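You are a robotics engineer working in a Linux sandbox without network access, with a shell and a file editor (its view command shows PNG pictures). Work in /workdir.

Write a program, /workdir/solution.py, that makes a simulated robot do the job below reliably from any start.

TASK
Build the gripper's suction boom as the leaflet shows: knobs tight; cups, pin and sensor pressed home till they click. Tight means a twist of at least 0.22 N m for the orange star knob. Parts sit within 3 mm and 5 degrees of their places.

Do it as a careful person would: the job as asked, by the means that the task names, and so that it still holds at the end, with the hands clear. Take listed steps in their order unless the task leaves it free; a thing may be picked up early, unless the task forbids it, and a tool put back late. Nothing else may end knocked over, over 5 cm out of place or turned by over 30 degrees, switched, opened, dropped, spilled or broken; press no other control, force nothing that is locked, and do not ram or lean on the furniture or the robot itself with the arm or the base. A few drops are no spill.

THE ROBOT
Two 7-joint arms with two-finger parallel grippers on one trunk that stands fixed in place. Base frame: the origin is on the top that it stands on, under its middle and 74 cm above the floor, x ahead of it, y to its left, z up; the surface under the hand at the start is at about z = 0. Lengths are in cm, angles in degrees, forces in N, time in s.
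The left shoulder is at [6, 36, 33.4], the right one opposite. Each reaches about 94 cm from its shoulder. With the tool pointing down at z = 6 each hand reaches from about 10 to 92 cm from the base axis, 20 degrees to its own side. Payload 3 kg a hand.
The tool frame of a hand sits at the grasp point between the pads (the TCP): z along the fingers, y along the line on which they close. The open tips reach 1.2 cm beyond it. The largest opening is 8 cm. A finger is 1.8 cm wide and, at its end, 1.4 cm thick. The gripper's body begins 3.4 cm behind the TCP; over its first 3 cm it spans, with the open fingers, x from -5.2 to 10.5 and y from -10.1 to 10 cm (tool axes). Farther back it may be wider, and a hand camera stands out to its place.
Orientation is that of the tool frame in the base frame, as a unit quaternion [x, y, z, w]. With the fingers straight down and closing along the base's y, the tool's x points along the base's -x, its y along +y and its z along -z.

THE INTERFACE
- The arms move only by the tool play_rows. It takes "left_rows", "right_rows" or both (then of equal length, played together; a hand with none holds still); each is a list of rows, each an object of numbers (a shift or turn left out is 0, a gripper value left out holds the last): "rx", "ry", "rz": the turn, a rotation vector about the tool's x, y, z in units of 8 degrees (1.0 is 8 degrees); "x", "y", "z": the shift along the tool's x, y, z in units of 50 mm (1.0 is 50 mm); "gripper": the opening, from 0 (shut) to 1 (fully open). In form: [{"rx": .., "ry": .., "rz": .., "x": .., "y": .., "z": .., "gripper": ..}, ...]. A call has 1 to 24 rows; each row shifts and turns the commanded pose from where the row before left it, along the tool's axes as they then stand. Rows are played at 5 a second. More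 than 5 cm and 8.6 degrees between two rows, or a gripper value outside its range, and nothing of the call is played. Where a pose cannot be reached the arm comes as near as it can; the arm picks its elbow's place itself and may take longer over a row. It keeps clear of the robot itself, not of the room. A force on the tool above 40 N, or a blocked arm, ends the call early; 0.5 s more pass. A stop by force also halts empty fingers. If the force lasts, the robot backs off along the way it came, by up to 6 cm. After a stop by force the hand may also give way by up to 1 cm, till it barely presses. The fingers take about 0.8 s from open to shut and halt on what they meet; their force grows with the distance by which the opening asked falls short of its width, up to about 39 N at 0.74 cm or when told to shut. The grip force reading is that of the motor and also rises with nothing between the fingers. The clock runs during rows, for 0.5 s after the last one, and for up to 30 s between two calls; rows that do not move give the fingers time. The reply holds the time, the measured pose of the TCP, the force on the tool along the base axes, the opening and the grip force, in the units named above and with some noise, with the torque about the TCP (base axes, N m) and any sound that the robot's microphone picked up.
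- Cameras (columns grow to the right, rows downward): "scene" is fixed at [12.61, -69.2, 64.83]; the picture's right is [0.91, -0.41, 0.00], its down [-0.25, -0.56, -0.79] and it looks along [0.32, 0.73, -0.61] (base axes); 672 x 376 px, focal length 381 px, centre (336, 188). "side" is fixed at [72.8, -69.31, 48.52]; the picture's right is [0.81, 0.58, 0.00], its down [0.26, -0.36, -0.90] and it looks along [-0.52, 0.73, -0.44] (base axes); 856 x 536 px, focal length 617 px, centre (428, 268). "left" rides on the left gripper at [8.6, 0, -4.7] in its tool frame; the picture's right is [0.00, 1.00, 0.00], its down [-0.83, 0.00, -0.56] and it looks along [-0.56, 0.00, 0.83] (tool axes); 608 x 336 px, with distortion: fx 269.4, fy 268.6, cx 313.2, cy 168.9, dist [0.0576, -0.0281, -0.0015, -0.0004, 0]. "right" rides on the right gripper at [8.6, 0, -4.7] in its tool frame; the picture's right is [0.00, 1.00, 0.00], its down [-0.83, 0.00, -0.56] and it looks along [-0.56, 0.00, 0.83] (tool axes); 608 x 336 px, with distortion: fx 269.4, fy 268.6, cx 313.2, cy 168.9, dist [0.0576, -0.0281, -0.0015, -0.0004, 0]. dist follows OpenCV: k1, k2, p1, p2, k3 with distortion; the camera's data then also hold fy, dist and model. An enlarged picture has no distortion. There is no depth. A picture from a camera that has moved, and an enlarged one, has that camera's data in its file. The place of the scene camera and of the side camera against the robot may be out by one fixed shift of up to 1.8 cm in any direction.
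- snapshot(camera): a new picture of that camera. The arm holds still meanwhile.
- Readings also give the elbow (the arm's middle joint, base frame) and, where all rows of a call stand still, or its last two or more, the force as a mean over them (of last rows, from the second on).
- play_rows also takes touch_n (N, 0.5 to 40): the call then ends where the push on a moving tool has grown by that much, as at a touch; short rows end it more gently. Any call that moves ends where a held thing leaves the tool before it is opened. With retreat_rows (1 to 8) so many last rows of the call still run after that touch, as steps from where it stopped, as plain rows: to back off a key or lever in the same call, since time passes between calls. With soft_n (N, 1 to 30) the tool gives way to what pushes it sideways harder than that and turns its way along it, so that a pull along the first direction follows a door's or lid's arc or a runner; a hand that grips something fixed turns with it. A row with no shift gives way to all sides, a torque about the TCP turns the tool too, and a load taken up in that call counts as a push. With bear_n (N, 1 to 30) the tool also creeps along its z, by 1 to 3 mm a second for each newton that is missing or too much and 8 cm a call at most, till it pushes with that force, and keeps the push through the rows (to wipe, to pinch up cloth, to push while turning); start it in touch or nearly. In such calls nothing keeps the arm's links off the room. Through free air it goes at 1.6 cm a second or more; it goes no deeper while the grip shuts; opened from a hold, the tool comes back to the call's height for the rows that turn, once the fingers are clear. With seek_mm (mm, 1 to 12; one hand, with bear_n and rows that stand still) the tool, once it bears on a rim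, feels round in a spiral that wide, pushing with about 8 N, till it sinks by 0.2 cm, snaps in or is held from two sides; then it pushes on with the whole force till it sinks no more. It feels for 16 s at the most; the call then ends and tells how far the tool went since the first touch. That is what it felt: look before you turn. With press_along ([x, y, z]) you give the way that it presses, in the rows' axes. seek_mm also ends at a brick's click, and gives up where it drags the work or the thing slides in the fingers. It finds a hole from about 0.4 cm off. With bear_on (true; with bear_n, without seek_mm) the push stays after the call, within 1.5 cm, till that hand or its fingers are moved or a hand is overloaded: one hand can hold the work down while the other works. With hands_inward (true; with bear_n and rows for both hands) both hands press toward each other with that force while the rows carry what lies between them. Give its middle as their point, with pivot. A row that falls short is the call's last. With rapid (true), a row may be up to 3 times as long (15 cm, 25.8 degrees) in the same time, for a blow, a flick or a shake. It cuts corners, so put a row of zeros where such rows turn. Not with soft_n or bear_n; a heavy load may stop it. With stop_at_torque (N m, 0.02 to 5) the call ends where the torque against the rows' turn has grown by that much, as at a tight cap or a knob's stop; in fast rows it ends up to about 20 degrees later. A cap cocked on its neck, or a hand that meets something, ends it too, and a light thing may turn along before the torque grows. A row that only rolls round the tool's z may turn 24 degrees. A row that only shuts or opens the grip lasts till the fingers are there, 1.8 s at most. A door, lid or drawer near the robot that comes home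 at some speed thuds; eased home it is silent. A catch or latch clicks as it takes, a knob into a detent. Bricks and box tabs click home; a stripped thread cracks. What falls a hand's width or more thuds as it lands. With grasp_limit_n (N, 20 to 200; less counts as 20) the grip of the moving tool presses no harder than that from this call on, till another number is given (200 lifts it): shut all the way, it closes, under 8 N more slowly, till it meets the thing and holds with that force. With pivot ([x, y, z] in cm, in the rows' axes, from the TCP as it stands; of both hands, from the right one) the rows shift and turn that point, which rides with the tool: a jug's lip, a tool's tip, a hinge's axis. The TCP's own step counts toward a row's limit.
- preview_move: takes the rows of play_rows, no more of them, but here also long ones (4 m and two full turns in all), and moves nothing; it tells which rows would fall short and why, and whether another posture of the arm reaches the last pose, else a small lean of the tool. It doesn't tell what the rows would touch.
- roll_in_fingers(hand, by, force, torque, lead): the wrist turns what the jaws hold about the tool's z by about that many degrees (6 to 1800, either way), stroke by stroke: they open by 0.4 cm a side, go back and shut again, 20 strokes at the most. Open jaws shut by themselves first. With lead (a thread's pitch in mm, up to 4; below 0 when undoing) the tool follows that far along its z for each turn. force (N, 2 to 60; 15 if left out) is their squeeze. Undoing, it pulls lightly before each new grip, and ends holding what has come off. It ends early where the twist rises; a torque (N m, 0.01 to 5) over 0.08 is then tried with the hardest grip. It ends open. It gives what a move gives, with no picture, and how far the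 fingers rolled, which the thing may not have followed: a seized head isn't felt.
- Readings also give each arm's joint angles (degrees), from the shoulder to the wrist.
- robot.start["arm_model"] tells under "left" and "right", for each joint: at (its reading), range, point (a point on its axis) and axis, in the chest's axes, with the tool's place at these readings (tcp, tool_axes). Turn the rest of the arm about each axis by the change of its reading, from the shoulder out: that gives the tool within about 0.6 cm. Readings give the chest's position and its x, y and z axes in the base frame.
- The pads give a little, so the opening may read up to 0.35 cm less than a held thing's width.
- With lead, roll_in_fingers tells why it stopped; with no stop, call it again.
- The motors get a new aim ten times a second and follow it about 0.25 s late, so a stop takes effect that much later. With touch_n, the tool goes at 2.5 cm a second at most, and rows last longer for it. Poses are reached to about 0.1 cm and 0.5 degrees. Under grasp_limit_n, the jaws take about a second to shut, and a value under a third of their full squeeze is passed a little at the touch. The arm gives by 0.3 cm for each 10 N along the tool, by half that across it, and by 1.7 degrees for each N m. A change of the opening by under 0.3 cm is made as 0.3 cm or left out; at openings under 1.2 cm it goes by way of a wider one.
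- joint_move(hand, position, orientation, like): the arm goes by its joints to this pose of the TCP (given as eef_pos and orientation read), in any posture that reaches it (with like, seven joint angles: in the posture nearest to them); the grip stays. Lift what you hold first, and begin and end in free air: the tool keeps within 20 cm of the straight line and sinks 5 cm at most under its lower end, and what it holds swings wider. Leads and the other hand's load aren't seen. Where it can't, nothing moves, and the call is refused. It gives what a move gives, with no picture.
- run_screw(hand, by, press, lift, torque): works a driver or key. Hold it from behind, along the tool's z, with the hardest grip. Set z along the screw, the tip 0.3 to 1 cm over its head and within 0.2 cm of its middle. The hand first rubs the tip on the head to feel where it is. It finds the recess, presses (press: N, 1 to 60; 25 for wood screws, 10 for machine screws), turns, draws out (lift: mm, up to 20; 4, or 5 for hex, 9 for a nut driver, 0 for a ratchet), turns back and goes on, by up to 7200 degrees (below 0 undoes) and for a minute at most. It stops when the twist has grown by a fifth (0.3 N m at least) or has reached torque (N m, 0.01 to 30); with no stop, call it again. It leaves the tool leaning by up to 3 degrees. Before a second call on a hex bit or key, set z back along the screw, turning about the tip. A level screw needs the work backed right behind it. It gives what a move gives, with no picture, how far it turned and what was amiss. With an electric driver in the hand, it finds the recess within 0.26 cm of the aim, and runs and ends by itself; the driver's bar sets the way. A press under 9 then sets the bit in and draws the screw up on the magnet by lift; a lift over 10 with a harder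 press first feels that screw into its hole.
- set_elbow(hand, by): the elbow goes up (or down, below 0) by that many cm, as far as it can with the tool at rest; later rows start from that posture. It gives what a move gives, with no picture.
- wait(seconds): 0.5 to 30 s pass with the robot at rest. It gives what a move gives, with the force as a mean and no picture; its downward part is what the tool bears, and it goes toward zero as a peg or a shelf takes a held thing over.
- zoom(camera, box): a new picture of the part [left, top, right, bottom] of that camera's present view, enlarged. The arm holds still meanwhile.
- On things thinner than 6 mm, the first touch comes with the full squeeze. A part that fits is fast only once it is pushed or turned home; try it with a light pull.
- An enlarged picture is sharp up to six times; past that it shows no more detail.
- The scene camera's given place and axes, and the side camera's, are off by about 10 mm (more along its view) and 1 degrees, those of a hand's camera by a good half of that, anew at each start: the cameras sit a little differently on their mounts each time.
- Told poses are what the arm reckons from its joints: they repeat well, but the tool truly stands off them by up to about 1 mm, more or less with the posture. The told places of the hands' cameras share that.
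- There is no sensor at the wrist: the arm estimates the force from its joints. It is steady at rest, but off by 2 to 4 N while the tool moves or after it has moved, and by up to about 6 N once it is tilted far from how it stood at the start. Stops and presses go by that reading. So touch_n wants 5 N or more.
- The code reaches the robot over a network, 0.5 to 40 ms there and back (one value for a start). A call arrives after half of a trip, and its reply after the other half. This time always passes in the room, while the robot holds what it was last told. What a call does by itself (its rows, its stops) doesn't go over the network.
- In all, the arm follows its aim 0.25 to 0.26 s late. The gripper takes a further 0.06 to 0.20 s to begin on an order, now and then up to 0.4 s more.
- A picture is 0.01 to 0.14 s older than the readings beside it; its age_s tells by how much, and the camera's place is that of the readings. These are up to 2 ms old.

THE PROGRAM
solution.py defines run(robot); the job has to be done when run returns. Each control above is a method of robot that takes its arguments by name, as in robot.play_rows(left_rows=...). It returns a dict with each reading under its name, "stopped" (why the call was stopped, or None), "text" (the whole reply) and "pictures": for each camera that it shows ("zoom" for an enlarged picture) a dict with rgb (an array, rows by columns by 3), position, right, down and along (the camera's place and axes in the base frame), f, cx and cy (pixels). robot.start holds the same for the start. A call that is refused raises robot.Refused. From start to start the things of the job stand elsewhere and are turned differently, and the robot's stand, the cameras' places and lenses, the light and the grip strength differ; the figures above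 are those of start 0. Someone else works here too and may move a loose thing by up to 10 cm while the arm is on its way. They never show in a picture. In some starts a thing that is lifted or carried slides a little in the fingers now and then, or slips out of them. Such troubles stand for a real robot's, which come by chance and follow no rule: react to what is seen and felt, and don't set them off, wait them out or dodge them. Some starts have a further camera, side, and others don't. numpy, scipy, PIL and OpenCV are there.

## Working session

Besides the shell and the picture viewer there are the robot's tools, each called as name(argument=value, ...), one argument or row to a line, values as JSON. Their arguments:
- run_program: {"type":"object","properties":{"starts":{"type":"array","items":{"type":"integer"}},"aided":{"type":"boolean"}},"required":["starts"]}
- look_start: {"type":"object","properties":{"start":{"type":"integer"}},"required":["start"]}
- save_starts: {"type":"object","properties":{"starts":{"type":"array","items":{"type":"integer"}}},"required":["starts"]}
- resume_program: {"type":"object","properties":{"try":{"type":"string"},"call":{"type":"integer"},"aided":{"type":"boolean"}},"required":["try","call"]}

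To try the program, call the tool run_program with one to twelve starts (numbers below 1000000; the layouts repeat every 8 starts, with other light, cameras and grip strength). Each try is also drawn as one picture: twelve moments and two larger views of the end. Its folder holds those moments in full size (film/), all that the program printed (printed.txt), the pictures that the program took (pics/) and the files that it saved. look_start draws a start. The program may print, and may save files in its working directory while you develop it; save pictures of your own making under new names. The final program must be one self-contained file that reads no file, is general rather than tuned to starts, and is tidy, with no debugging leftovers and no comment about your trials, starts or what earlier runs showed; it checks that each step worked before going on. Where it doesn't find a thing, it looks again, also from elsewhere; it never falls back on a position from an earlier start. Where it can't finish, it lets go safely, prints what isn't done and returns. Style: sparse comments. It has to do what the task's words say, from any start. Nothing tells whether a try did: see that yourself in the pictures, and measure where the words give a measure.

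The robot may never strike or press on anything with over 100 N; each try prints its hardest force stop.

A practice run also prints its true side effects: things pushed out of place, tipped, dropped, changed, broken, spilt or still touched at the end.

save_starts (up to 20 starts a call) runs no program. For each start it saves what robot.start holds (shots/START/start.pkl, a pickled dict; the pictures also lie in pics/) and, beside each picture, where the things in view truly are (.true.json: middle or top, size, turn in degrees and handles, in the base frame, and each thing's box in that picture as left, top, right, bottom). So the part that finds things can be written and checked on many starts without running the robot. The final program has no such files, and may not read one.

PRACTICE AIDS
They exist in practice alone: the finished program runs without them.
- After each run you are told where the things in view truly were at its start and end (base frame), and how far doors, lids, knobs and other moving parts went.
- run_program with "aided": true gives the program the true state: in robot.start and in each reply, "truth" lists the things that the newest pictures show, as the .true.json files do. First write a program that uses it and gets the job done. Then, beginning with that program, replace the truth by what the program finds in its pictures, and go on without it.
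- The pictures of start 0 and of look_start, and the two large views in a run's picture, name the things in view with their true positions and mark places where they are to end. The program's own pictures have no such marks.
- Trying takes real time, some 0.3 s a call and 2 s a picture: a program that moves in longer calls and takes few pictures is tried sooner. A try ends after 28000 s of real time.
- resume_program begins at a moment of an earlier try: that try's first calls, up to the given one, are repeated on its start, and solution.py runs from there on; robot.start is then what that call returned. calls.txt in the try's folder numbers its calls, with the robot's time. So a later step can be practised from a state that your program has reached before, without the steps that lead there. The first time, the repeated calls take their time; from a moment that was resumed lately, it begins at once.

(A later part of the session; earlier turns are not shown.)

View /workdir/tmp/scene.png

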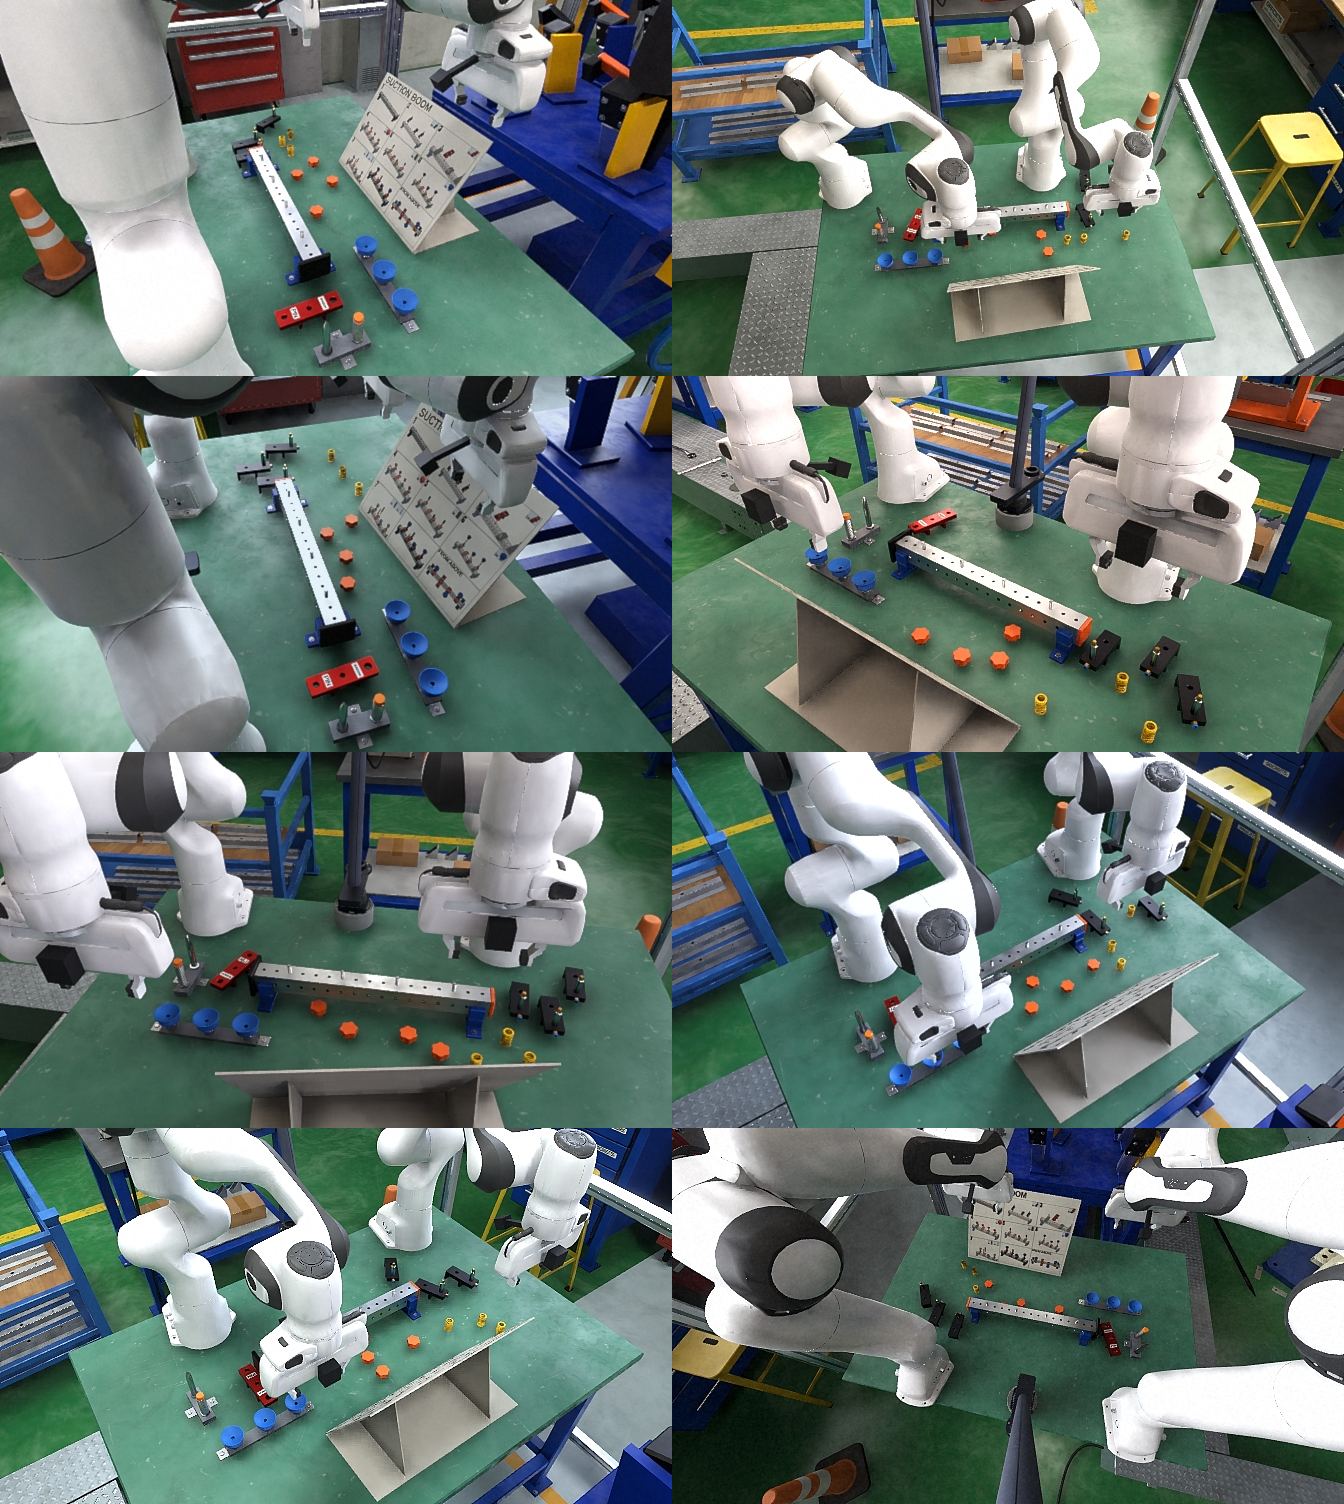

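View /workdir/tmp/side0.png

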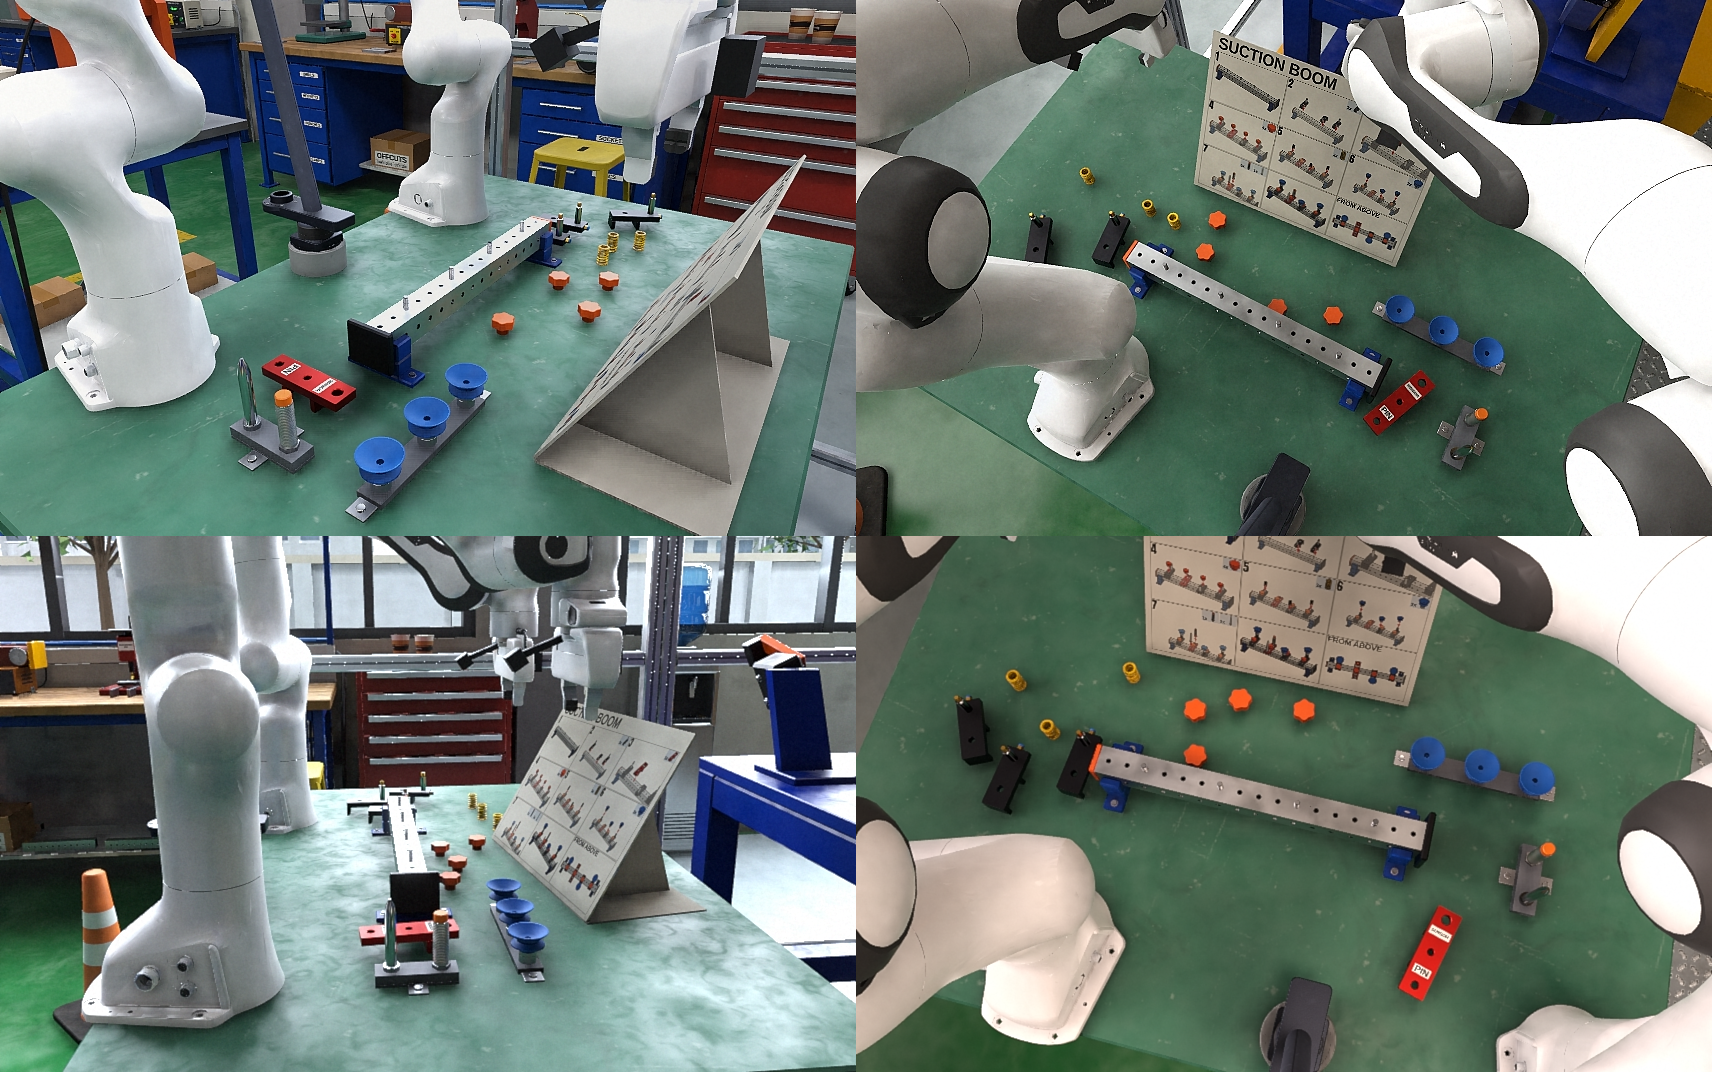

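View /workdir/tmp/side1.png

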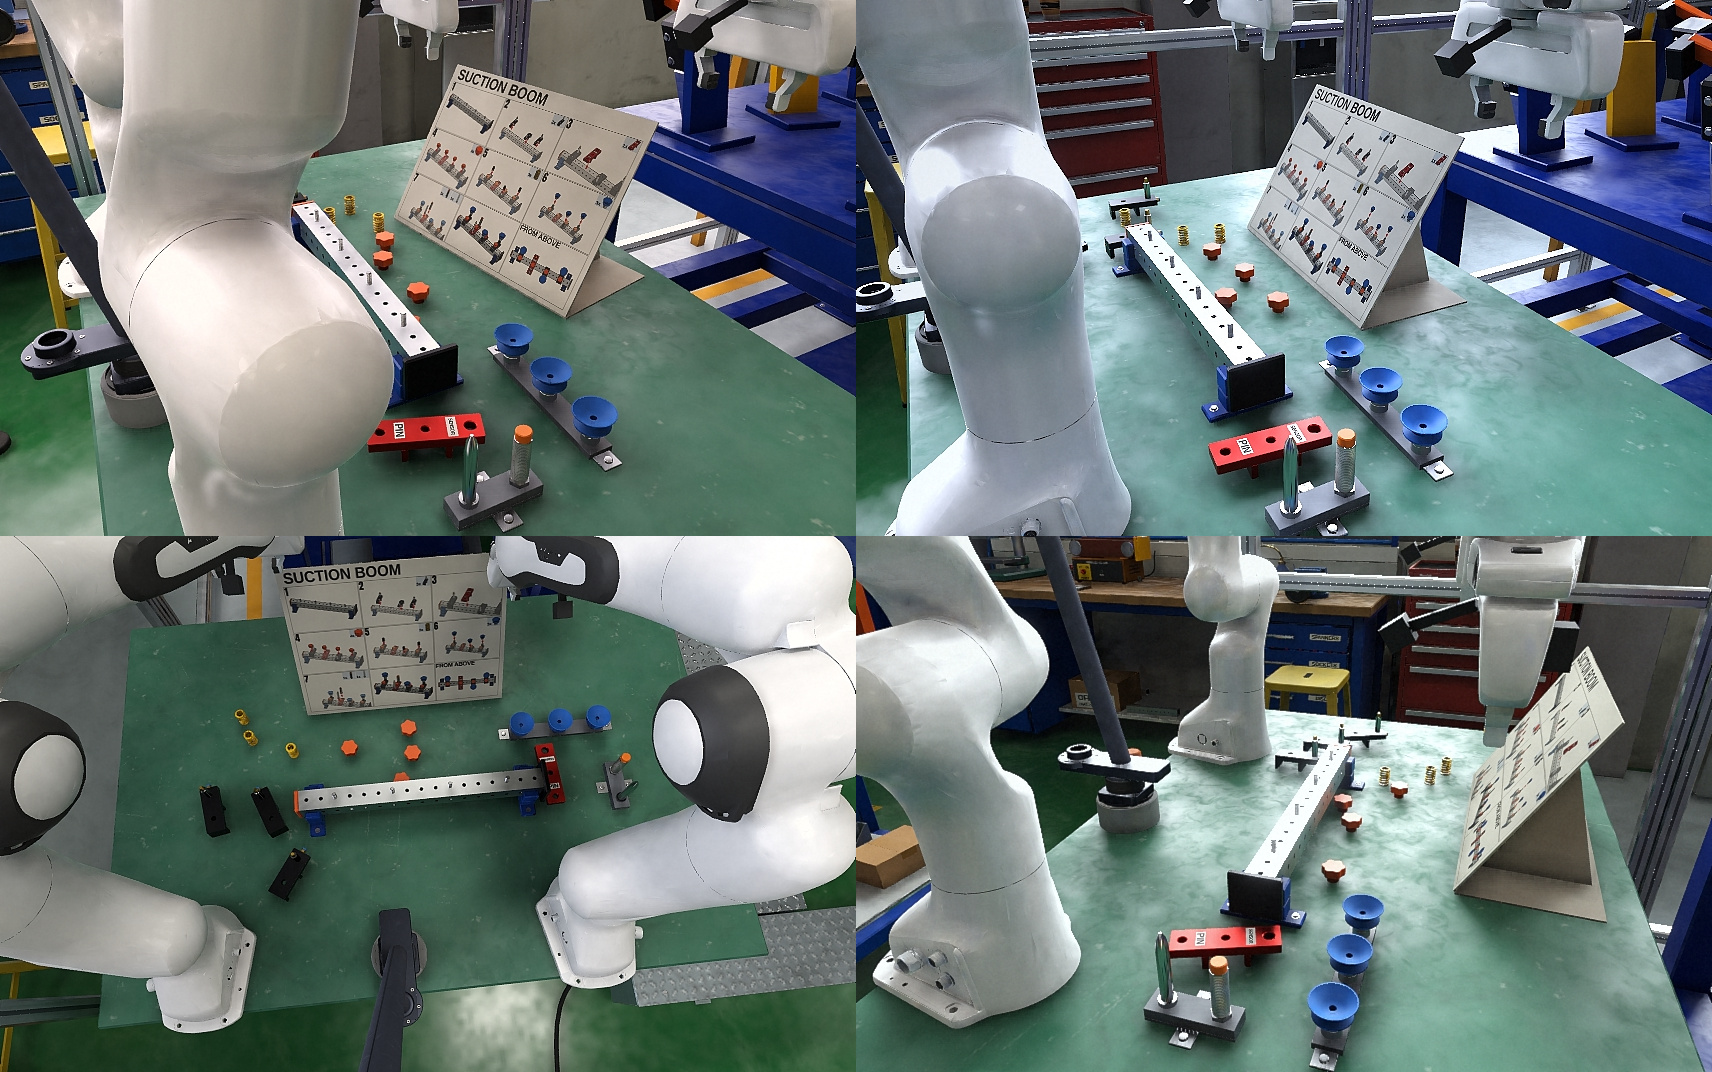

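```bash
cd /workdir; python3 -c "
import json,glob
for s in range(16):
    T={}
    for f in glob.glob(f'shots/{s}/pics/*.true.json'):
        for t in json.load(open(f))['things']:
            T[(t['name'],tuple(t['centre']))]=t
    print('start',s)
    if s<9:
      for k in sorted(T): print('   ',k[0],k[1],T[k]['size'],T[k]['yaw'],T[k]['tilt'], {a:b for a,b in T[k].items() if a not in ('name','centre','size','yaw','tilt','box','foot_top_z')})
"
```

```text
start 0
    black cup arm (29.5, 30.5, 3.7) [3.6, 10.2, 7.3] -88.0 0 {}
    black cup arm (29.9, 38.3, 3.7) [3.6, 10.2, 7.3] -87.0 0 {}
    black cup arm (40.3, 50.4, 3.7) [3.6, 10.2, 7.3] -60.0 0 {}
    blue bellows cup (43.0, -35.0, 2.9) [5.0, 5.0, 4.1] -90.0 0 {}
    blue bellows cup (43.0, -27.0, 2.9) [5.0, 5.0, 4.1] -90.0 0 {}
    blue bellows cup (43.0, -19.0, 2.9) [5.0, 5.0, 4.1] -90.0 0 {}
    orange star knob (38.1, -1.1, 1.2) [3.4, 3.1, 2.4] -70.0 0 {}
    orange star knob (38.9, 16.4, 1.2) [3.4, 3.1, 2.4] -90.0 0 {}
    orange star knob (45.7, 20.9, 1.2) [3.4, 3.1, 2.4] -68.0 0 {}
    orange star knob (47.0, 9.4, 1.2) [3.4, 3.1, 2.4] -112.0 0 {}
    orange-tipped sensor (32.0, -37.0, 4.6) [2.3, 2.3, 8.1] -90.0 0 {}
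    red locator block (26.0, -28.3, 1.5) [3.6, 12.8, 3.0] -91.0 0 {}
    tall locating pin (26.0, -37.0, 5.6) [2.0, 2.0, 10.1] -90.0 0 {}
    yellow stem spring (40.6, 36.3, 1.7) [2.0, 2.0, 3.3] -73.0 0 {}
    yellow stem spring (41.3, 29.7, 1.7) [2.0, 2.0, 3.3] -90.0 0 {}
    yellow stem spring (44.6, 39.7, 1.7) [2.0, 2.0, 3.3] -78.0 0 {}
start 1
    black cup arm (12.0, 51.4, 3.7) [3.6, 10.2, 7.3] -98.0 0 {}
    black cup arm (20.0, 60.3, 3.7) [3.6, 10.2, 7.3] -61.0 0 {}
    black cup arm (26.8, 48.5, 3.7) [3.6, 10.2, 7.3] -79.0 0 {}
    blue bellows cup (38.0, -20.0, 2.9) [5.0, 5.0, 4.1] -90.0 0 {}
    blue bellows cup (38.0, -12.0, 2.9) [5.0, 5.0, 4.1] -90.0 0 {}
    blue bellows cup (38.0, -4.0, 2.9) [5.0, 5.0, 4.1] -90.0 0 {}
    orange star knob (29.1, 15.1, 1.2) [3.4, 3.1, 2.4] -127.0 0 {}
    orange star knob (32.4, 5.8, 1.2) [3.4, 3.1, 2.4] -121.0 0 {}
    orange star knob (32.4, 31.9, 1.2) [3.4, 3.1, 2.4] -70.0 0 {}
    orange star knob (39.1, 33.3, 1.2) [3.4, 3.1, 2.4] -100.0 0 {}
    orange-tipped sensor (27.0, -22.0, 4.6) [2.3, 2.3, 8.1] -90.0 0 {}
    red locator block (24.0, -10.5, 1.5) [3.6, 12.8, 3.0] -114.0 0 {}
    tall locating pin (21.0, -22.0, 5.6) [2.0, 2.0, 10.1] -90.0 0 {}
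    yellow stem spring (35.2, 40.4, 1.7) [2.0, 2.0, 3.3] -66.0 0 {}
    yellow stem spring (35.3, 46.1, 1.7) [2.0, 2.0, 3.3] -71.0 0 {}
    yellow stem spring (35.6, 60.7, 1.7) [2.0, 2.0, 3.3] -94.0 0 {}
start 2
    black cup arm (24.5, 40.8, 3.7) [3.6, 10.2, 7.3] -93.0 0 {}
    black cup arm (29.2, 33.1, 3.7) [3.6, 10.2, 7.3] -96.0 0 {}
    black cup arm (34.3, 49.0, 3.7) [3.6, 10.2, 7.3] -103.0 0 {}
    blue bellows cup (43.0, -35.0, 2.9) [5.0, 5.0, 4.1] -90.0 0 {}
    blue bellows cup (43.0, -27.0, 2.9) [5.0, 5.0, 4.1] -90.0 0 {}
    blue bellows cup (43.0, -19.0, 2.9) [5.0, 5.0, 4.1] -90.0 0 {}
    orange star knob (36.6, -7.3, 1.2) [3.4, 3.1, 2.4] -126.0 0 {}
    orange star knob (36.7, 9.4, 1.2) [3.4, 3.1, 2.4] -123.0 0 {}
    orange star knob (38.8, 0.6, 1.2) [3.4, 3.1, 2.4] -110.0 0 {}
    orange star knob (44.0, 12.4, 1.2) [3.4, 3.1, 2.4] -106.0 0 {}
    orange-tipped sensor (32.0, -37.0, 4.6) [2.3, 2.3, 8.1] -90.0 0 {}
    red locator block (28.7, -28.5, 1.5) [3.6, 12.8, 3.0] -85.0 0 {}
    tall locating pin (26.0, -37.0, 5.6) [2.0, 2.0, 10.1] -90.0 0 {}
    yellow stem spring (47.5, 42.1, 1.7) [2.0, 2.0, 3.3] -62.0 0 {}
    yellow stem spring (48.3, 33.0, 1.7) [2.0, 2.0, 3.3] -63.0 0 {}
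    yellow stem spring (50.0, 24.2, 1.7) [2.0, 2.0, 3.3] -117.0 0 {}
start 3
    black cup arm (25.5, 50.2, 3.7) [3.6, 10.2, 7.3] -94.0 0 {}
    black cup arm (30.3, 40.5, 3.7) [3.6, 10.2, 7.3] -93.0 0 {}
    black cup arm (31.4, 58.1, 3.7) [3.6, 10.2, 7.3] -64.0 0 {}
    blue bellows cup (43.0, -25.0, 2.9) [5.0, 5.0, 4.1] -90.0 0 {}
    blue bellows cup (43.0, -17.0, 2.9) [5.0, 5.0, 4.1] -90.0 0 {}
    blue bellows cup (43.0, -9.0, 2.9) [5.0, 5.0, 4.1] -90.0 0 {}
    orange star knob (35.3, 24.3, 1.2) [3.4, 3.1, 2.4] -90.0 0 {}
    orange star knob (42.4, 26.4, 1.2) [3.4, 3.1, 2.4] -52.0 0 {}
    orange star knob (45.8, 20.2, 1.2) [3.4, 3.1, 2.4] -69.0 0 {}
    orange star knob (46.4, 10.3, 1.2) [3.4, 3.1, 2.4] -108.0 0 {}
    orange-tipped sensor (32.0, -27.0, 4.6) [2.3, 2.3, 8.1] -90.0 0 {}
    red locator block (15.3, -15.1, 1.5) [3.6, 12.8, 3.0] -105.0 0 {}
    tall locating pin (26.0, -27.0, 5.6) [2.0, 2.0, 10.1] -90.0 0 {}
    yellow stem spring (34.1, 46.9, 1.7) [2.0, 2.0, 3.3] -63.0 0 {}
    yellow stem spring (40.6, 54.6, 1.7) [2.0, 2.0, 3.3] -107.0 0 {}
    yellow stem spring (46.1, 37.7, 1.7) [2.0, 2.0, 3.3] -50.0 0 {}
start 4
    black cup arm (19.2, 49.9, 3.7) [3.6, 10.2, 7.3] -97.0 0 {}
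    black cup arm (25.9, 38.2, 3.7) [3.6, 10.2, 7.3] -96.0 0 {}
    black cup arm (29.2, 44.0, 3.7) [3.6, 10.2, 7.3] -90.0 0 {}
    blue bellows cup (43.0, -30.0, 2.9) [5.0, 5.0, 4.1] -90.0 0 {}
    blue bellows cup (43.0, -22.0, 2.9) [5.0, 5.0, 4.1] -90.0 0 {}
    blue bellows cup (43.0, -14.0, 2.9) [5.0, 5.0, 4.1] -90.0 0 {}
    orange star knob (33.9, -1.9, 1.2) [3.4, 3.1, 2.4] -117.0 0 {}
    orange star knob (38.1, 16.6, 1.2) [3.4, 3.1, 2.4] -110.0 0 {}
    orange star knob (38.8, 5.2, 1.2) [3.4, 3.1, 2.4] -73.0 0 {}
    orange star knob (41.2, 22.8, 1.2) [3.4, 3.1, 2.4] -118.0 0 {}
    orange-tipped sensor (32.0, -32.0, 4.6) [2.3, 2.3, 8.1] -90.0 0 {}
    red locator block (26.1, -22.2, 1.5) [3.6, 12.8, 3.0] -111.0 0 {}
    tall locating pin (26.0, -32.0, 5.6) [2.0, 2.0, 10.1] -90.0 0 {}
    yellow stem spring (35.6, 35.2, 1.7) [2.0, 2.0, 3.3] -80.0 0 {}
    yellow stem spring (40.9, 38.5, 1.7) [2.0, 2.0, 3.3] -127.0 0 {}
    yellow stem spring (42.8, 29.1, 1.7) [2.0, 2.0, 3.3] -74.0 0 {}
start 5
    black cup arm (17.7, 21.8, 3.7) [3.6, 10.2, 7.3] -59.0 0 {}
    black cup arm (30.6, 22.5, 3.7) [3.6, 10.2, 7.3] -90.0 0 {}
    black cup arm (35.7, 40.3, 3.7) [3.6, 10.2, 7.3] -96.0 0 {}
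    blue bellows cup (43.0, -45.0, 2.9) [5.0, 5.0, 4.1] -90.0 0 {}
    blue bellows cup (43.0, -37.0, 2.9) [5.0, 5.0, 4.1] -90.0 0 {}
    blue bellows cup (43.0, -29.0, 2.9) [5.0, 5.0, 4.1] -90.0 0 {}
    orange star knob (37.1, -4.5, 1.2) [3.4, 3.1, 2.4] -93.0 0 {}
    orange star knob (41.5, 12.4, 1.2) [3.4, 3.1, 2.4] -113.0 0 {}
    orange star knob (43.2, 2.2, 1.2) [3.4, 3.1, 2.4] -56.0 0 {}
    orange star knob (43.5, -9.4, 1.2) [3.4, 3.1, 2.4] -110.0 0 {}
    orange-tipped sensor (32.0, -47.0, 4.6) [2.3, 2.3, 8.1] -90.0 0 {}
    red locator block (28.1, -38.5, 1.5) [3.6, 12.8, 3.0] -96.0 0 {}
    tall locating pin (26.0, -47.0, 5.6) [2.0, 2.0, 10.1] -90.0 0 {}
    yellow stem spring (32.1, 34.8, 1.7) [2.0, 2.0, 3.3] -59.0 0 {}
    yellow stem spring (39.2, 21.0, 1.7) [2.0, 2.0, 3.3] -70.0 0 {}
    yellow stem spring (45.6, 18.6, 1.7) [2.0, 2.0, 3.3] -88.0 0 {}
start 6
    black cup arm (17.4, 19.3, 3.7) [3.6, 10.2, 7.3] -123.0 0 {}
    black cup arm (30.5, 23.6, 3.7) [3.6, 10.2, 7.3] -68.0 0 {}
    black cup arm (31.8, 34.4, 3.7) [3.6, 10.2, 7.3] -79.0 0 {}
    blue bellows cup (43.0, -45.0, 2.9) [5.0, 5.0, 4.1] -90.0 0 {}
    blue bellows cup (43.0, -37.0, 2.9) [5.0, 5.0, 4.1] -90.0 0 {}
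    blue bellows cup (43.0, -29.0, 2.9) [5.0, 5.0, 4.1] -90.0 0 {}
    orange star knob (34.1, -3.4, 1.2) [3.4, 3.1, 2.4] -84.0 0 {}
    orange star knob (39.9, -6.1, 1.2) [3.4, 3.1, 2.4] -92.0 0 {}
    orange star knob (42.3, 6.7, 1.2) [3.4, 3.1, 2.4] -87.0 0 {}
    orange star knob (45.7, -5.9, 1.2) [3.4, 3.1, 2.4] -115.0 0 {}
    orange-tipped sensor (32.0, -47.0, 4.6) [2.3, 2.3, 8.1] -90.0 0 {}
    red locator block (32.3, -33.4, 1.5) [3.6, 12.8, 3.0] -88.0 0 {}
    tall locating pin (26.0, -47.0, 5.6) [2.0, 2.0, 10.1] -90.0 0 {}
    yellow stem spring (43.0, 18.6, 1.7) [2.0, 2.0, 3.3] -92.0 0 {}
    yellow stem spring (46.7, 27.1, 1.7) [2.0, 2.0, 3.3] -101.0 0 {}
    yellow stem spring (51.8, 28.9, 1.7) [2.0, 2.0, 3.3] -115.0 0 {}
start 7
    black cup arm (21.7, 30.0, 3.7) [3.6, 10.2, 7.3] -91.0 0 {}
    black cup arm (25.1, 39.1, 3.7) [3.6, 10.2, 7.3] -93.0 0 {}
    black cup arm (31.6, 46.8, 3.7) [3.6, 10.2, 7.3] -64.0 0 {}
    blue bellows cup (43.0, -35.0, 2.9) [5.0, 5.0, 4.1] -90.0 0 {}
    blue bellows cup (43.0, -27.0, 2.9) [5.0, 5.0, 4.1] -90.0 0 {}
    blue bellows cup (43.0, -19.0, 2.9) [5.0, 5.0, 4.1] -90.0 0 {}
    orange star knob (33.6, 14.2, 1.2) [3.4, 3.1, 2.4] -71.0 0 {}
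    orange star knob (36.4, 7.8, 1.2) [3.4, 3.1, 2.4] -97.0 0 {}
    orange star knob (36.8, -7.4, 1.2) [3.4, 3.1, 2.4] -116.0 0 {}
    orange star knob (42.2, 22.7, 1.2) [3.4, 3.1, 2.4] -82.0 0 {}
    orange-tipped sensor (32.0, -37.0, 4.6) [2.3, 2.3, 8.1] -90.0 0 {}
    red locator block (28.5, -27.2, 1.5) [3.6, 12.8, 3.0] -68.0 0 {}
    tall locating pin (26.0, -37.0, 5.6) [2.0, 2.0, 10.1] -90.0 0 {}
    yellow stem spring (38.8, 27.3, 1.7) [2.0, 2.0, 3.3] -87.0 0 {}
    yellow stem spring (47.1, 30.4, 1.7) [2.0, 2.0, 3.3] -76.0 0 {}
    yellow stem spring (49.7, 36.0, 1.7) [2.0, 2.0, 3.3] -117.0 0 {}
start 8
    black cup arm (29.6, 30.5, 3.7) [3.6, 10.2, 7.3] -88.0 0 {}
    black cup arm (29.9, 38.3, 3.7) [3.6, 10.2, 7.3] -87.0 0 {}
    black cup arm (40.3, 50.4, 3.7) [3.6, 10.2, 7.3] -60.0 0 {}
    blue bellows cup (43.0, -35.0, 2.9) [5.0, 5.0, 4.1] -90.0 0 {}
    blue bellows cup (43.0, -27.0, 2.9) [5.0, 5.0, 4.1] -90.0 0 {}
    blue bellows cup (43.0, -19.0, 2.9) [5.0, 5.0, 4.1] -90.0 0 {}
    orange star knob (38.1, -1.1, 1.2) [3.4, 3.1, 2.4] -70.0 0 {}
    orange star knob (38.9, 16.4, 1.2) [3.4, 3.1, 2.4] -90.0 0 {}
    orange star knob (45.7, 20.9, 1.2) [3.4, 3.1, 2.4] -68.0 0 {}
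    orange star knob (47.0, 9.4, 1.2) [3.4, 3.1, 2.4] -112.0 0 {}
    orange-tipped sensor (32.0, -37.0, 4.6) [2.3, 2.3, 8.1] -90.0 0 {}
    red locator block (26.0, -28.3, 1.5) [3.6, 12.8, 3.0] -91.0 0 {}
    tall locating pin (26.0, -37.0, 5.6) [2.0, 2.0, 10.1] -90.0 0 {}
    yellow stem spring (40.6, 36.2, 1.7) [2.0, 2.0, 3.3] -73.0 0 {}
    yellow stem spring (41.3, 29.7, 1.7) [2.0, 2.0, 3.3] -90.0 0 {}
    yellow stem spring (44.6, 39.7, 1.7) [2.0, 2.0, 3.3] -78.0 0 {}
start 9
start 10
start 11
start 12
start 13
start 14
start 15
```

```bash
mkdir -p /workdir/dev; cd /workdir; cat > dev/base.py <<'EOF'
import math, pickle, time
import numpy as np
import cv2
from scipy.spatial.transform import Rotation as Rot

DOWN = np.diag([-1.0, 1.0, -1.0])

def down(yaw=0.0, pitch=0.0):
    return Rot.from_euler('z', yaw, degrees=True).as_matrix() @ Rot.from_euler('y', -pitch, degrees=True).as_matrix() @ DOWN

class Bot:
    def __init__(s, robot):
        s.r = robot
        s.last = robot.start
        s.n = 0
    def pose(s, h):
        return np.array(s.last[h + '_eef_pos'], float), Rot.from_quat(s.last[h + '_orientation']).as_matrix()
    def call(s, name, **k):
        r = getattr(s.r, name)(**k)
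        if 'left_eef_pos' in r:
            s.last = r
        return r
    def rows(s, p0, R0, p1, R1, step=4.0, ang=8.0):
        rv = Rot.from_matrix(R0.T @ R1).as_rotvec()
        n = max(1, math.ceil(np.linalg.norm(p1 - p0) / step), math.ceil(np.degrees(np.linalg.norm(rv)) / ang))
        out = []
        R = R0
        dR = Rot.from_rotvec(rv / n).as_matrix()
        for i in range(n):
            d = R.T @ (p1 - p0) / n / 5
            w = np.degrees(rv) / n / 8
            out.append(dict(x=d[0], y=d[1], z=d[2], rx=w[0], ry=w[1], rz=w[2]))
            R = R @ dR
        return [{k: float(v) for k, v in r.items()} for r in out]
    def move(s, h, p=None, R=None, grip=None, step=4.0, ang=8.0, **k):
        p0, R0 = s.pose(h)
        p = p0 if p is None else np.array(p, float)
        R = R0 if R is None else R
        rows = s.rows(p0, R0, p, R, step, ang)
        if grip is not None:
            rows[0]['gripper'] = grip / 8
        for i in range(0, len(rows), 24):
            r = s.call('play_rows', **{h + '_rows': rows[i:i + 24]}, **k)
            if r['stopped']:
                break
        p2, R2 = s.pose(h)
        print(h, 'move', np.round(p, 2), '->', p2, 'ang err %.2f' % np.degrees(Rot.from_matrix(R.T @ R2).magnitude()), r['stopped'], r[h + '_wrist_force'], r[h + '_opening'], r['clock'], list(r.get('pictures', {})))
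        return r
    def save(s, pic, name):
        pickle.dump(pic, open(name + '.pkl', 'wb'))
    def snap(s, cam, name):
        r = s.call('snapshot', camera=cam)
        pic = r['pictures'][cam]
        s.save(pic, name)
        return pic
    def zoom(s, cam, box, name):
        r = s.call('zoom', camera=cam, box=[int(b) for b in box])
        pic = r['pictures']['zoom']
        s.save(pic, name)
        return pic
EOF
cat dev/base.py > solution.py; cat >> solution.py <<'EOF'

def run(robot):
    b = Bot(robot)
    print([m for m in dir(robot) if not m.startswith('_')])
    r = b.move('right', [45, -35, 35])
    print(r['text']); print(r.keys())
    r = b.move('left', [42, 3, 32], down(0, 20))
    print(r['text'])
    r = b.call('snapshot', camera='left')
    print(r['text'], r.keys())
    r = b.call('zoom', camera='left', box=[150, 0, 470, 336])
    print(r['text'], {k: (v if k != 'rgb' else v.shape) for k, v in r['pictures']['zoom'].items()})
    r = b.move('left', [30, 3, 32], down(0, 0))
    b.snap('left', 'a')
    r = b.move('left', [30, 3, 35], down(0, -30))
    b.snap('left', 'b')
EOF
```

```text
(no output)
```

run_program(
  starts=[0],
  aided=true,
)

```text
start 0: the program ran to its end; ended at 6 s after 8 calls; force stops 0; side effects: none; picture: runs/002_start0/film.png
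truly, at the start (base frame, cm): black cup arm middle [29.5, 30.5, 3.7], turned -88.0 degrees; yellow stem spring middle [41.3, 29.7, 1.7], turned -90.0 degrees; black cup arm middle [29.9, 38.3, 3.7], turned -87.0 degrees; yellow stem spring middle [40.6, 36.3, 1.7], turned -73.0 degrees; black cup arm middle [40.3, 50.4, 3.7], turned -60.0 degrees; yellow stem spring middle [44.6, 39.7, 1.7], turned -78.0 degrees; red locator block middle [26.0, -28.3, 1.5], turned -91.0 degrees; blue bellows cup middle [43.0, -19.0, 2.9], turned -90.0 degrees; blue bellows cup middle [43.0, -27.0, 2.9], turned -90.0 degrees; blue bellows cup middle [43.0, -35.0, 2.9], turned -90.0 degrees; tall locating pin middle [26.0, -37.0, 5.6], turned -90.0 degrees; orange-tipped sensor middle [32.0, -37.0, 4.6], turned -90.0 degrees; orange star knob middle [45.7, 20.9, 1.2], turned -68.0 degrees; orange star knob middle [38.1, -1.1, 1.2], turned -70.0 degrees; orange star knob middle [38.9, 16.4, 1.2], turned -90.0 degrees; orange star knob middle [47.0, 9.4, 1.2], turned -112.0 degrees
truly, at the end (base frame, cm): black cup arm middle [29.5, 30.5, 3.7], turned -88.0 degrees; yellow stem spring middle [41.3, 29.7, 1.7], turned -90.0 degrees; black cup arm middle [29.9, 38.3, 3.7], turned -87.0 degrees; yellow stem spring middle [40.6, 36.3, 1.7], turned -73.0 degrees; black cup arm middle [40.3, 50.4, 3.7], turned -60.0 degrees; yellow stem spring middle [44.6, 39.7, 1.7], turned -78.0 degrees; red locator block middle [26.0, -28.3, 1.5], turned -91.0 degrees; blue bellows cup middle [43.0, -19.0, 2.9], turned -90.0 degrees; blue bellows cup middle [43.0, -27.0, 2.9], turned -90.0 degrees; blue bellows cup middle [43.0, -35.0, 2.9], turned -90.0 degrees; tall locating pin middle [26.0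, -37.0, 5.6], turned -90.0 degrees; orange-tipped sensor middle [32.0, -37.0, 4.6], turned -90.0 degrees; orange star knob middle [45.7, 20.9, 1.2], turned -68.0 degrees; orange star knob middle [38.1, -1.1, 1.2], turned -70.0 degrees; orange star knob middle [38.9, 16.4, 1.2], turned -90.0 degrees; orange star knob middle [47.0, 9.4, 1.2], turned -112.0 degrees
ft_wrist_force: [-0.2, 0.0, 0.0]
left_torque: [-0.07, 0.02, -0.04]
left_opening: 8.01
left_grip_force: 0.1
left_joint angles: [8.3, -27.0, 5.0, 139.5, 2.5, 67.5, 11.8]
left_elbow: [-1.09, 36.3, 65.29]
right_eef_pos: [44.92, -35.07, 34.93]
right_orientation: [0.0, 1.0, 0.001, 0.001]
right_wrist_force: [-0.8, -1.2, 2.3]
right_torque: [0.07, -0.25, 0.01]
right_opening: 8.01
right_grip_force: 0.0
right_joint angles: [3.1, -28.9, -1.6, 145.0, -0.7, 63.8, 2.0]
right_elbow: [-2.03, -36.7, 65.01]
right joints allow a turn about the tool's z of: [170.0, -260.0]
chest position: [-0.0, 0.01, 33.41]
chest axes: [[1.0, 0.0, 0.0], [0.0, 1.0, 0.0], [0.0, 0.0, 1.0]]
dict_keys(['stopped', 'text', 'clock', 'left_eef_pos', 'left_orientation', 'left_wrist_force', 'left_torque', 'left_opening', 'left_grip_force', 'left_joint angles', 'left_elbow', 'right_eef_pos', 'right_orientation', 'right_wrist_force', 'right_torque', 'right_opening', 'right_grip_force', 'right_joint angles', 'right_elbow', "right joints allow a turn about the tool's z of", 'chest position', 'chest axes', 'truth', 'pictures'])
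left move [42.  3. 32.] -> [41.96  2.95 32.04] ang err 0.17 None [1.1, -0.6, -0.2] 8.01 3.9 []
clock: 3.9
left_eef_pos: [41.96, 2.95, 32.04]
left_orientation: [0.001, 0.985, -0.001, 0.174]
left_wrist_force: [1.1, -0.6, -0.2]
left_torque: [-0.12, -0.07, 0.01]
left_opening: 8.01
left_grip_force: 0.1
left_joint angles: [11.3, -18.6, 33.7, 142.3, -6.0, 39.0, 49.0]
left_elbow: [1.6, 32.2, 65.51]
right_eef_pos: [44.97, -35.01, 34.95]
right_orientation: [0.0, 1.0, 0.0, 0.0]
right_wrist_force: [0.1, -1.5, 2.2]
right_torque: [0.09, -0.11, -0.1]
right_opening: 8.01
right_grip_force: 0.1
right_joint angles: [3.1, -28.7, -1.5, 144.7, -0.8, 64.0, 2.2]
right_elbow: [-1.9, -36.7, 65.1]
left joints allow a turn about the tool's z of: [270.0, -110.0]
chest position: [-0.0, 0.01, 33.41]
chest axes: [[1.0, -0.0001, 0.0], [0.0001, 1.0, 0.0], [0.0, 0.0, 1.0]]
taken dict_keys(['stopped', 'text', 'taken', 'truth', 'pictures'])
1.00 times; it has an f, cx and cy of its own {'position': array([32.24,  2.92, 33.43]), 'right': array([ 3.3e-03,  1.0e+00, -6.0e-04]), 'down': array([ 0.5828, -0.0014,  0.8126]), 'along': array([ 0.8126, -0.003 , -0.5828]), 'f': 270.7, 'cx': 306.9, 'cy': 166.8, 'age_s': 0.044, 'rgb': (333, 608, 3)}
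left move [30.  3. 32.] -> [30.03  3.03 31.96] ang err 0.47 None [1.2, 0.1, 0.2] 8.01 5.0 []
left move [30.  3. 35.] -> [30.04  2.94 35.03] ang err 0.44 None [-0.4, 0.4, 0.5] 8.01 6.4 []
```

```bash
cd /workdir; ls -R runs; cat runs/002_start0/calls.txt; head -50 runs/002_start0/printed.txt
```

```text
runs:
002_start0

runs/002_start0:
a.pkl
b.pkl
calls.txt
film
film.png
pics
printed.txt
solution.py

runs/002_start0/film:
00_0s.png
01_0s.png
02_0s.png
03_5s.png
04_5s.png
05_5s.png
06_5s.png
07_5s.png
08_5s.png
09_6s.png
10_6s.png
11_6s.png

runs/002_start0/pics:
000_left.json
000_left.png
000_right.json
000_right.png
000_scene.json
000_scene.png
000_side.json
000_side.png
003_left.json
003_left.png
004_zoom.json
004_zoom.png
007_left.json
007_left.png
009_left.json
009_left.png
1 1.8 s play_rows
2 3.9 s play_rows
3 3.9 s snapshot
4 3.9 s zoom
5 5.0 s play_rows
6 5.0 s snapshot
7 6.4 s play_rows
8 6.4 s snapshot
['Refused', 'start']
right move [ 45. -35.  35.] -> [ 44.92 -35.07  34.93] ang err 0.16 None [-0.8, -1.2, 2.3] 8.01 1.8 []
clock: 1.8
left_eef_pos: [45.28, 26.29, 37.45]
left_orientation: [0.0, 1.0, 0.0, 0.0]
left_wrist_force: [-0.2, 0.0, 0.0]
left_torque: [-0.07, 0.02, -0.04]
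left_opening: 8.01
left_grip_force: 0.1
left_joint angles: [8.3, -27.0, 5.0, 139.5, 2.5, 67.5, 11.8]
left_elbow: [-1.09, 36.3, 65.29]
right_eef_pos: [44.92, -35.07, 34.93]
right_orientation: [0.0, 1.0, 0.001, 0.001]
right_wrist_force: [-0.8, -1.2, 2.3]
right_torque: [0.07, -0.25, 0.01]
right_opening: 8.01
right_grip_force: 0.0
right_joint angles: [3.1, -28.9, -1.6, 145.0, -0.7, 63.8, 2.0]
right_elbow: [-2.03, -36.7, 65.01]
right joints allow a turn about the tool's z of: [170.0, -260.0]
chest position: [-0.0, 0.01, 33.41]
chest axes: [[1.0, 0.0, 0.0], [0.0, 1.0, 0.0], [0.0, 0.0, 1.0]]
dict_keys(['stopped', 'text', 'clock', 'left_eef_pos', 'left_orientation', 'left_wrist_force', 'left_torque', 'left_opening', 'left_grip_force', 'left_joint angles', 'left_elbow', 'right_eef_pos', 'right_orientation', 'right_wrist_force', 'right_torque', 'right_opening', 'right_grip_force', 'right_joint angles', 'right_elbow', "right joints allow a turn about the tool's z of", 'chest position', 'chest axes', 'truth', 'pictures'])
left move [42.  3. 32.] -> [41.96  2.95 32.04] ang err 0.17 None [1.1, -0.6, -0.2] 8.01 3.9 []
clock: 3.9
left_eef_pos: [41.96, 2.95, 32.04]
left_orientation: [0.001, 0.985, -0.001, 0.174]
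left_wrist_force: [1.1, -0.6, -0.2]
left_torque: [-0.12, -0.07, 0.01]
left_opening: 8.01
left_grip_force: 0.1
left_joint angles: [11.3, -18.6, 33.7, 142.3, -6.0, 39.0, 49.0]
left_elbow: [1.6, 32.2, 65.51]
right_eef_pos: [44.97, -35.01, 34.95]
right_orientation: [0.0, 1.0, 0.0, 0.0]
right_wrist_force: [0.1, -1.5, 2.2]
right_torque: [0.09, -0.11, -0.1]
right_opening: 8.01
right_grip_force: 0.1
right_joint angles: [3.1, -28.7, -1.5, 144.7, -0.8, 64.0, 2.2]
right_elbow: [-1.9, -36.7, 65.1]
left joints allow a turn about the tool's z of: [270.0, -110.0]
chest position: [-0.0, 0.01, 33.41]
chest axes: [[1.0, -0.0001, 0.0], [0.0001, 1.0, 0.0], [0.0, 0.0, 1.0]]
taken dict_keys(['stopped', 'text', 'taken', 'truth', 'pictures'])
1.00 times; it has an f, cx and cy of its own {'position': array([32.24,  2.92, 33.43]), 'right': array([ 3.3e-03,  1.0e+00, -6.0e-04]), 'down': array([ 0.5828, -0.0014,  0.8126]), 'along': array([ 0.8126, -0.003 , -0.5828]), 'f': 270.7, 'cx': 306.9, 'cy': 166.8, 'age_s': 0.044, 'rgb': (333, 608, 3)}
left move [30.  3. 32.] -> [30.03  3.03 31.96] ang err 0.47 None [1.2, 0.1, 0.2] 8.01 5.0 []
left move [30.  3. 35.] -> [30.04  2.94 35.03] ang err 0.44 None [-0.4, 0.4, 0.5] 8.01 6.4 []
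```

View /workdir/runs/002_start0/film.png

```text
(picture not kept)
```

```bash
cd /workdir; python3 -c "
import cv2,numpy as np
ims=[cv2.resize(cv2.imread(f'runs/002_start0/pics/{n}.png'),(912,504),interpolation=cv2.INTER_CUBIC)[::-1,::-1] for n in ['003_left','004_zoom','007_left','009_left']]
cv2.imwrite('tmp/a.png',np.vstack([np.hstack(ims[:2]),np.hstack(ims[2:])]))"
```

```text
(no output)
```

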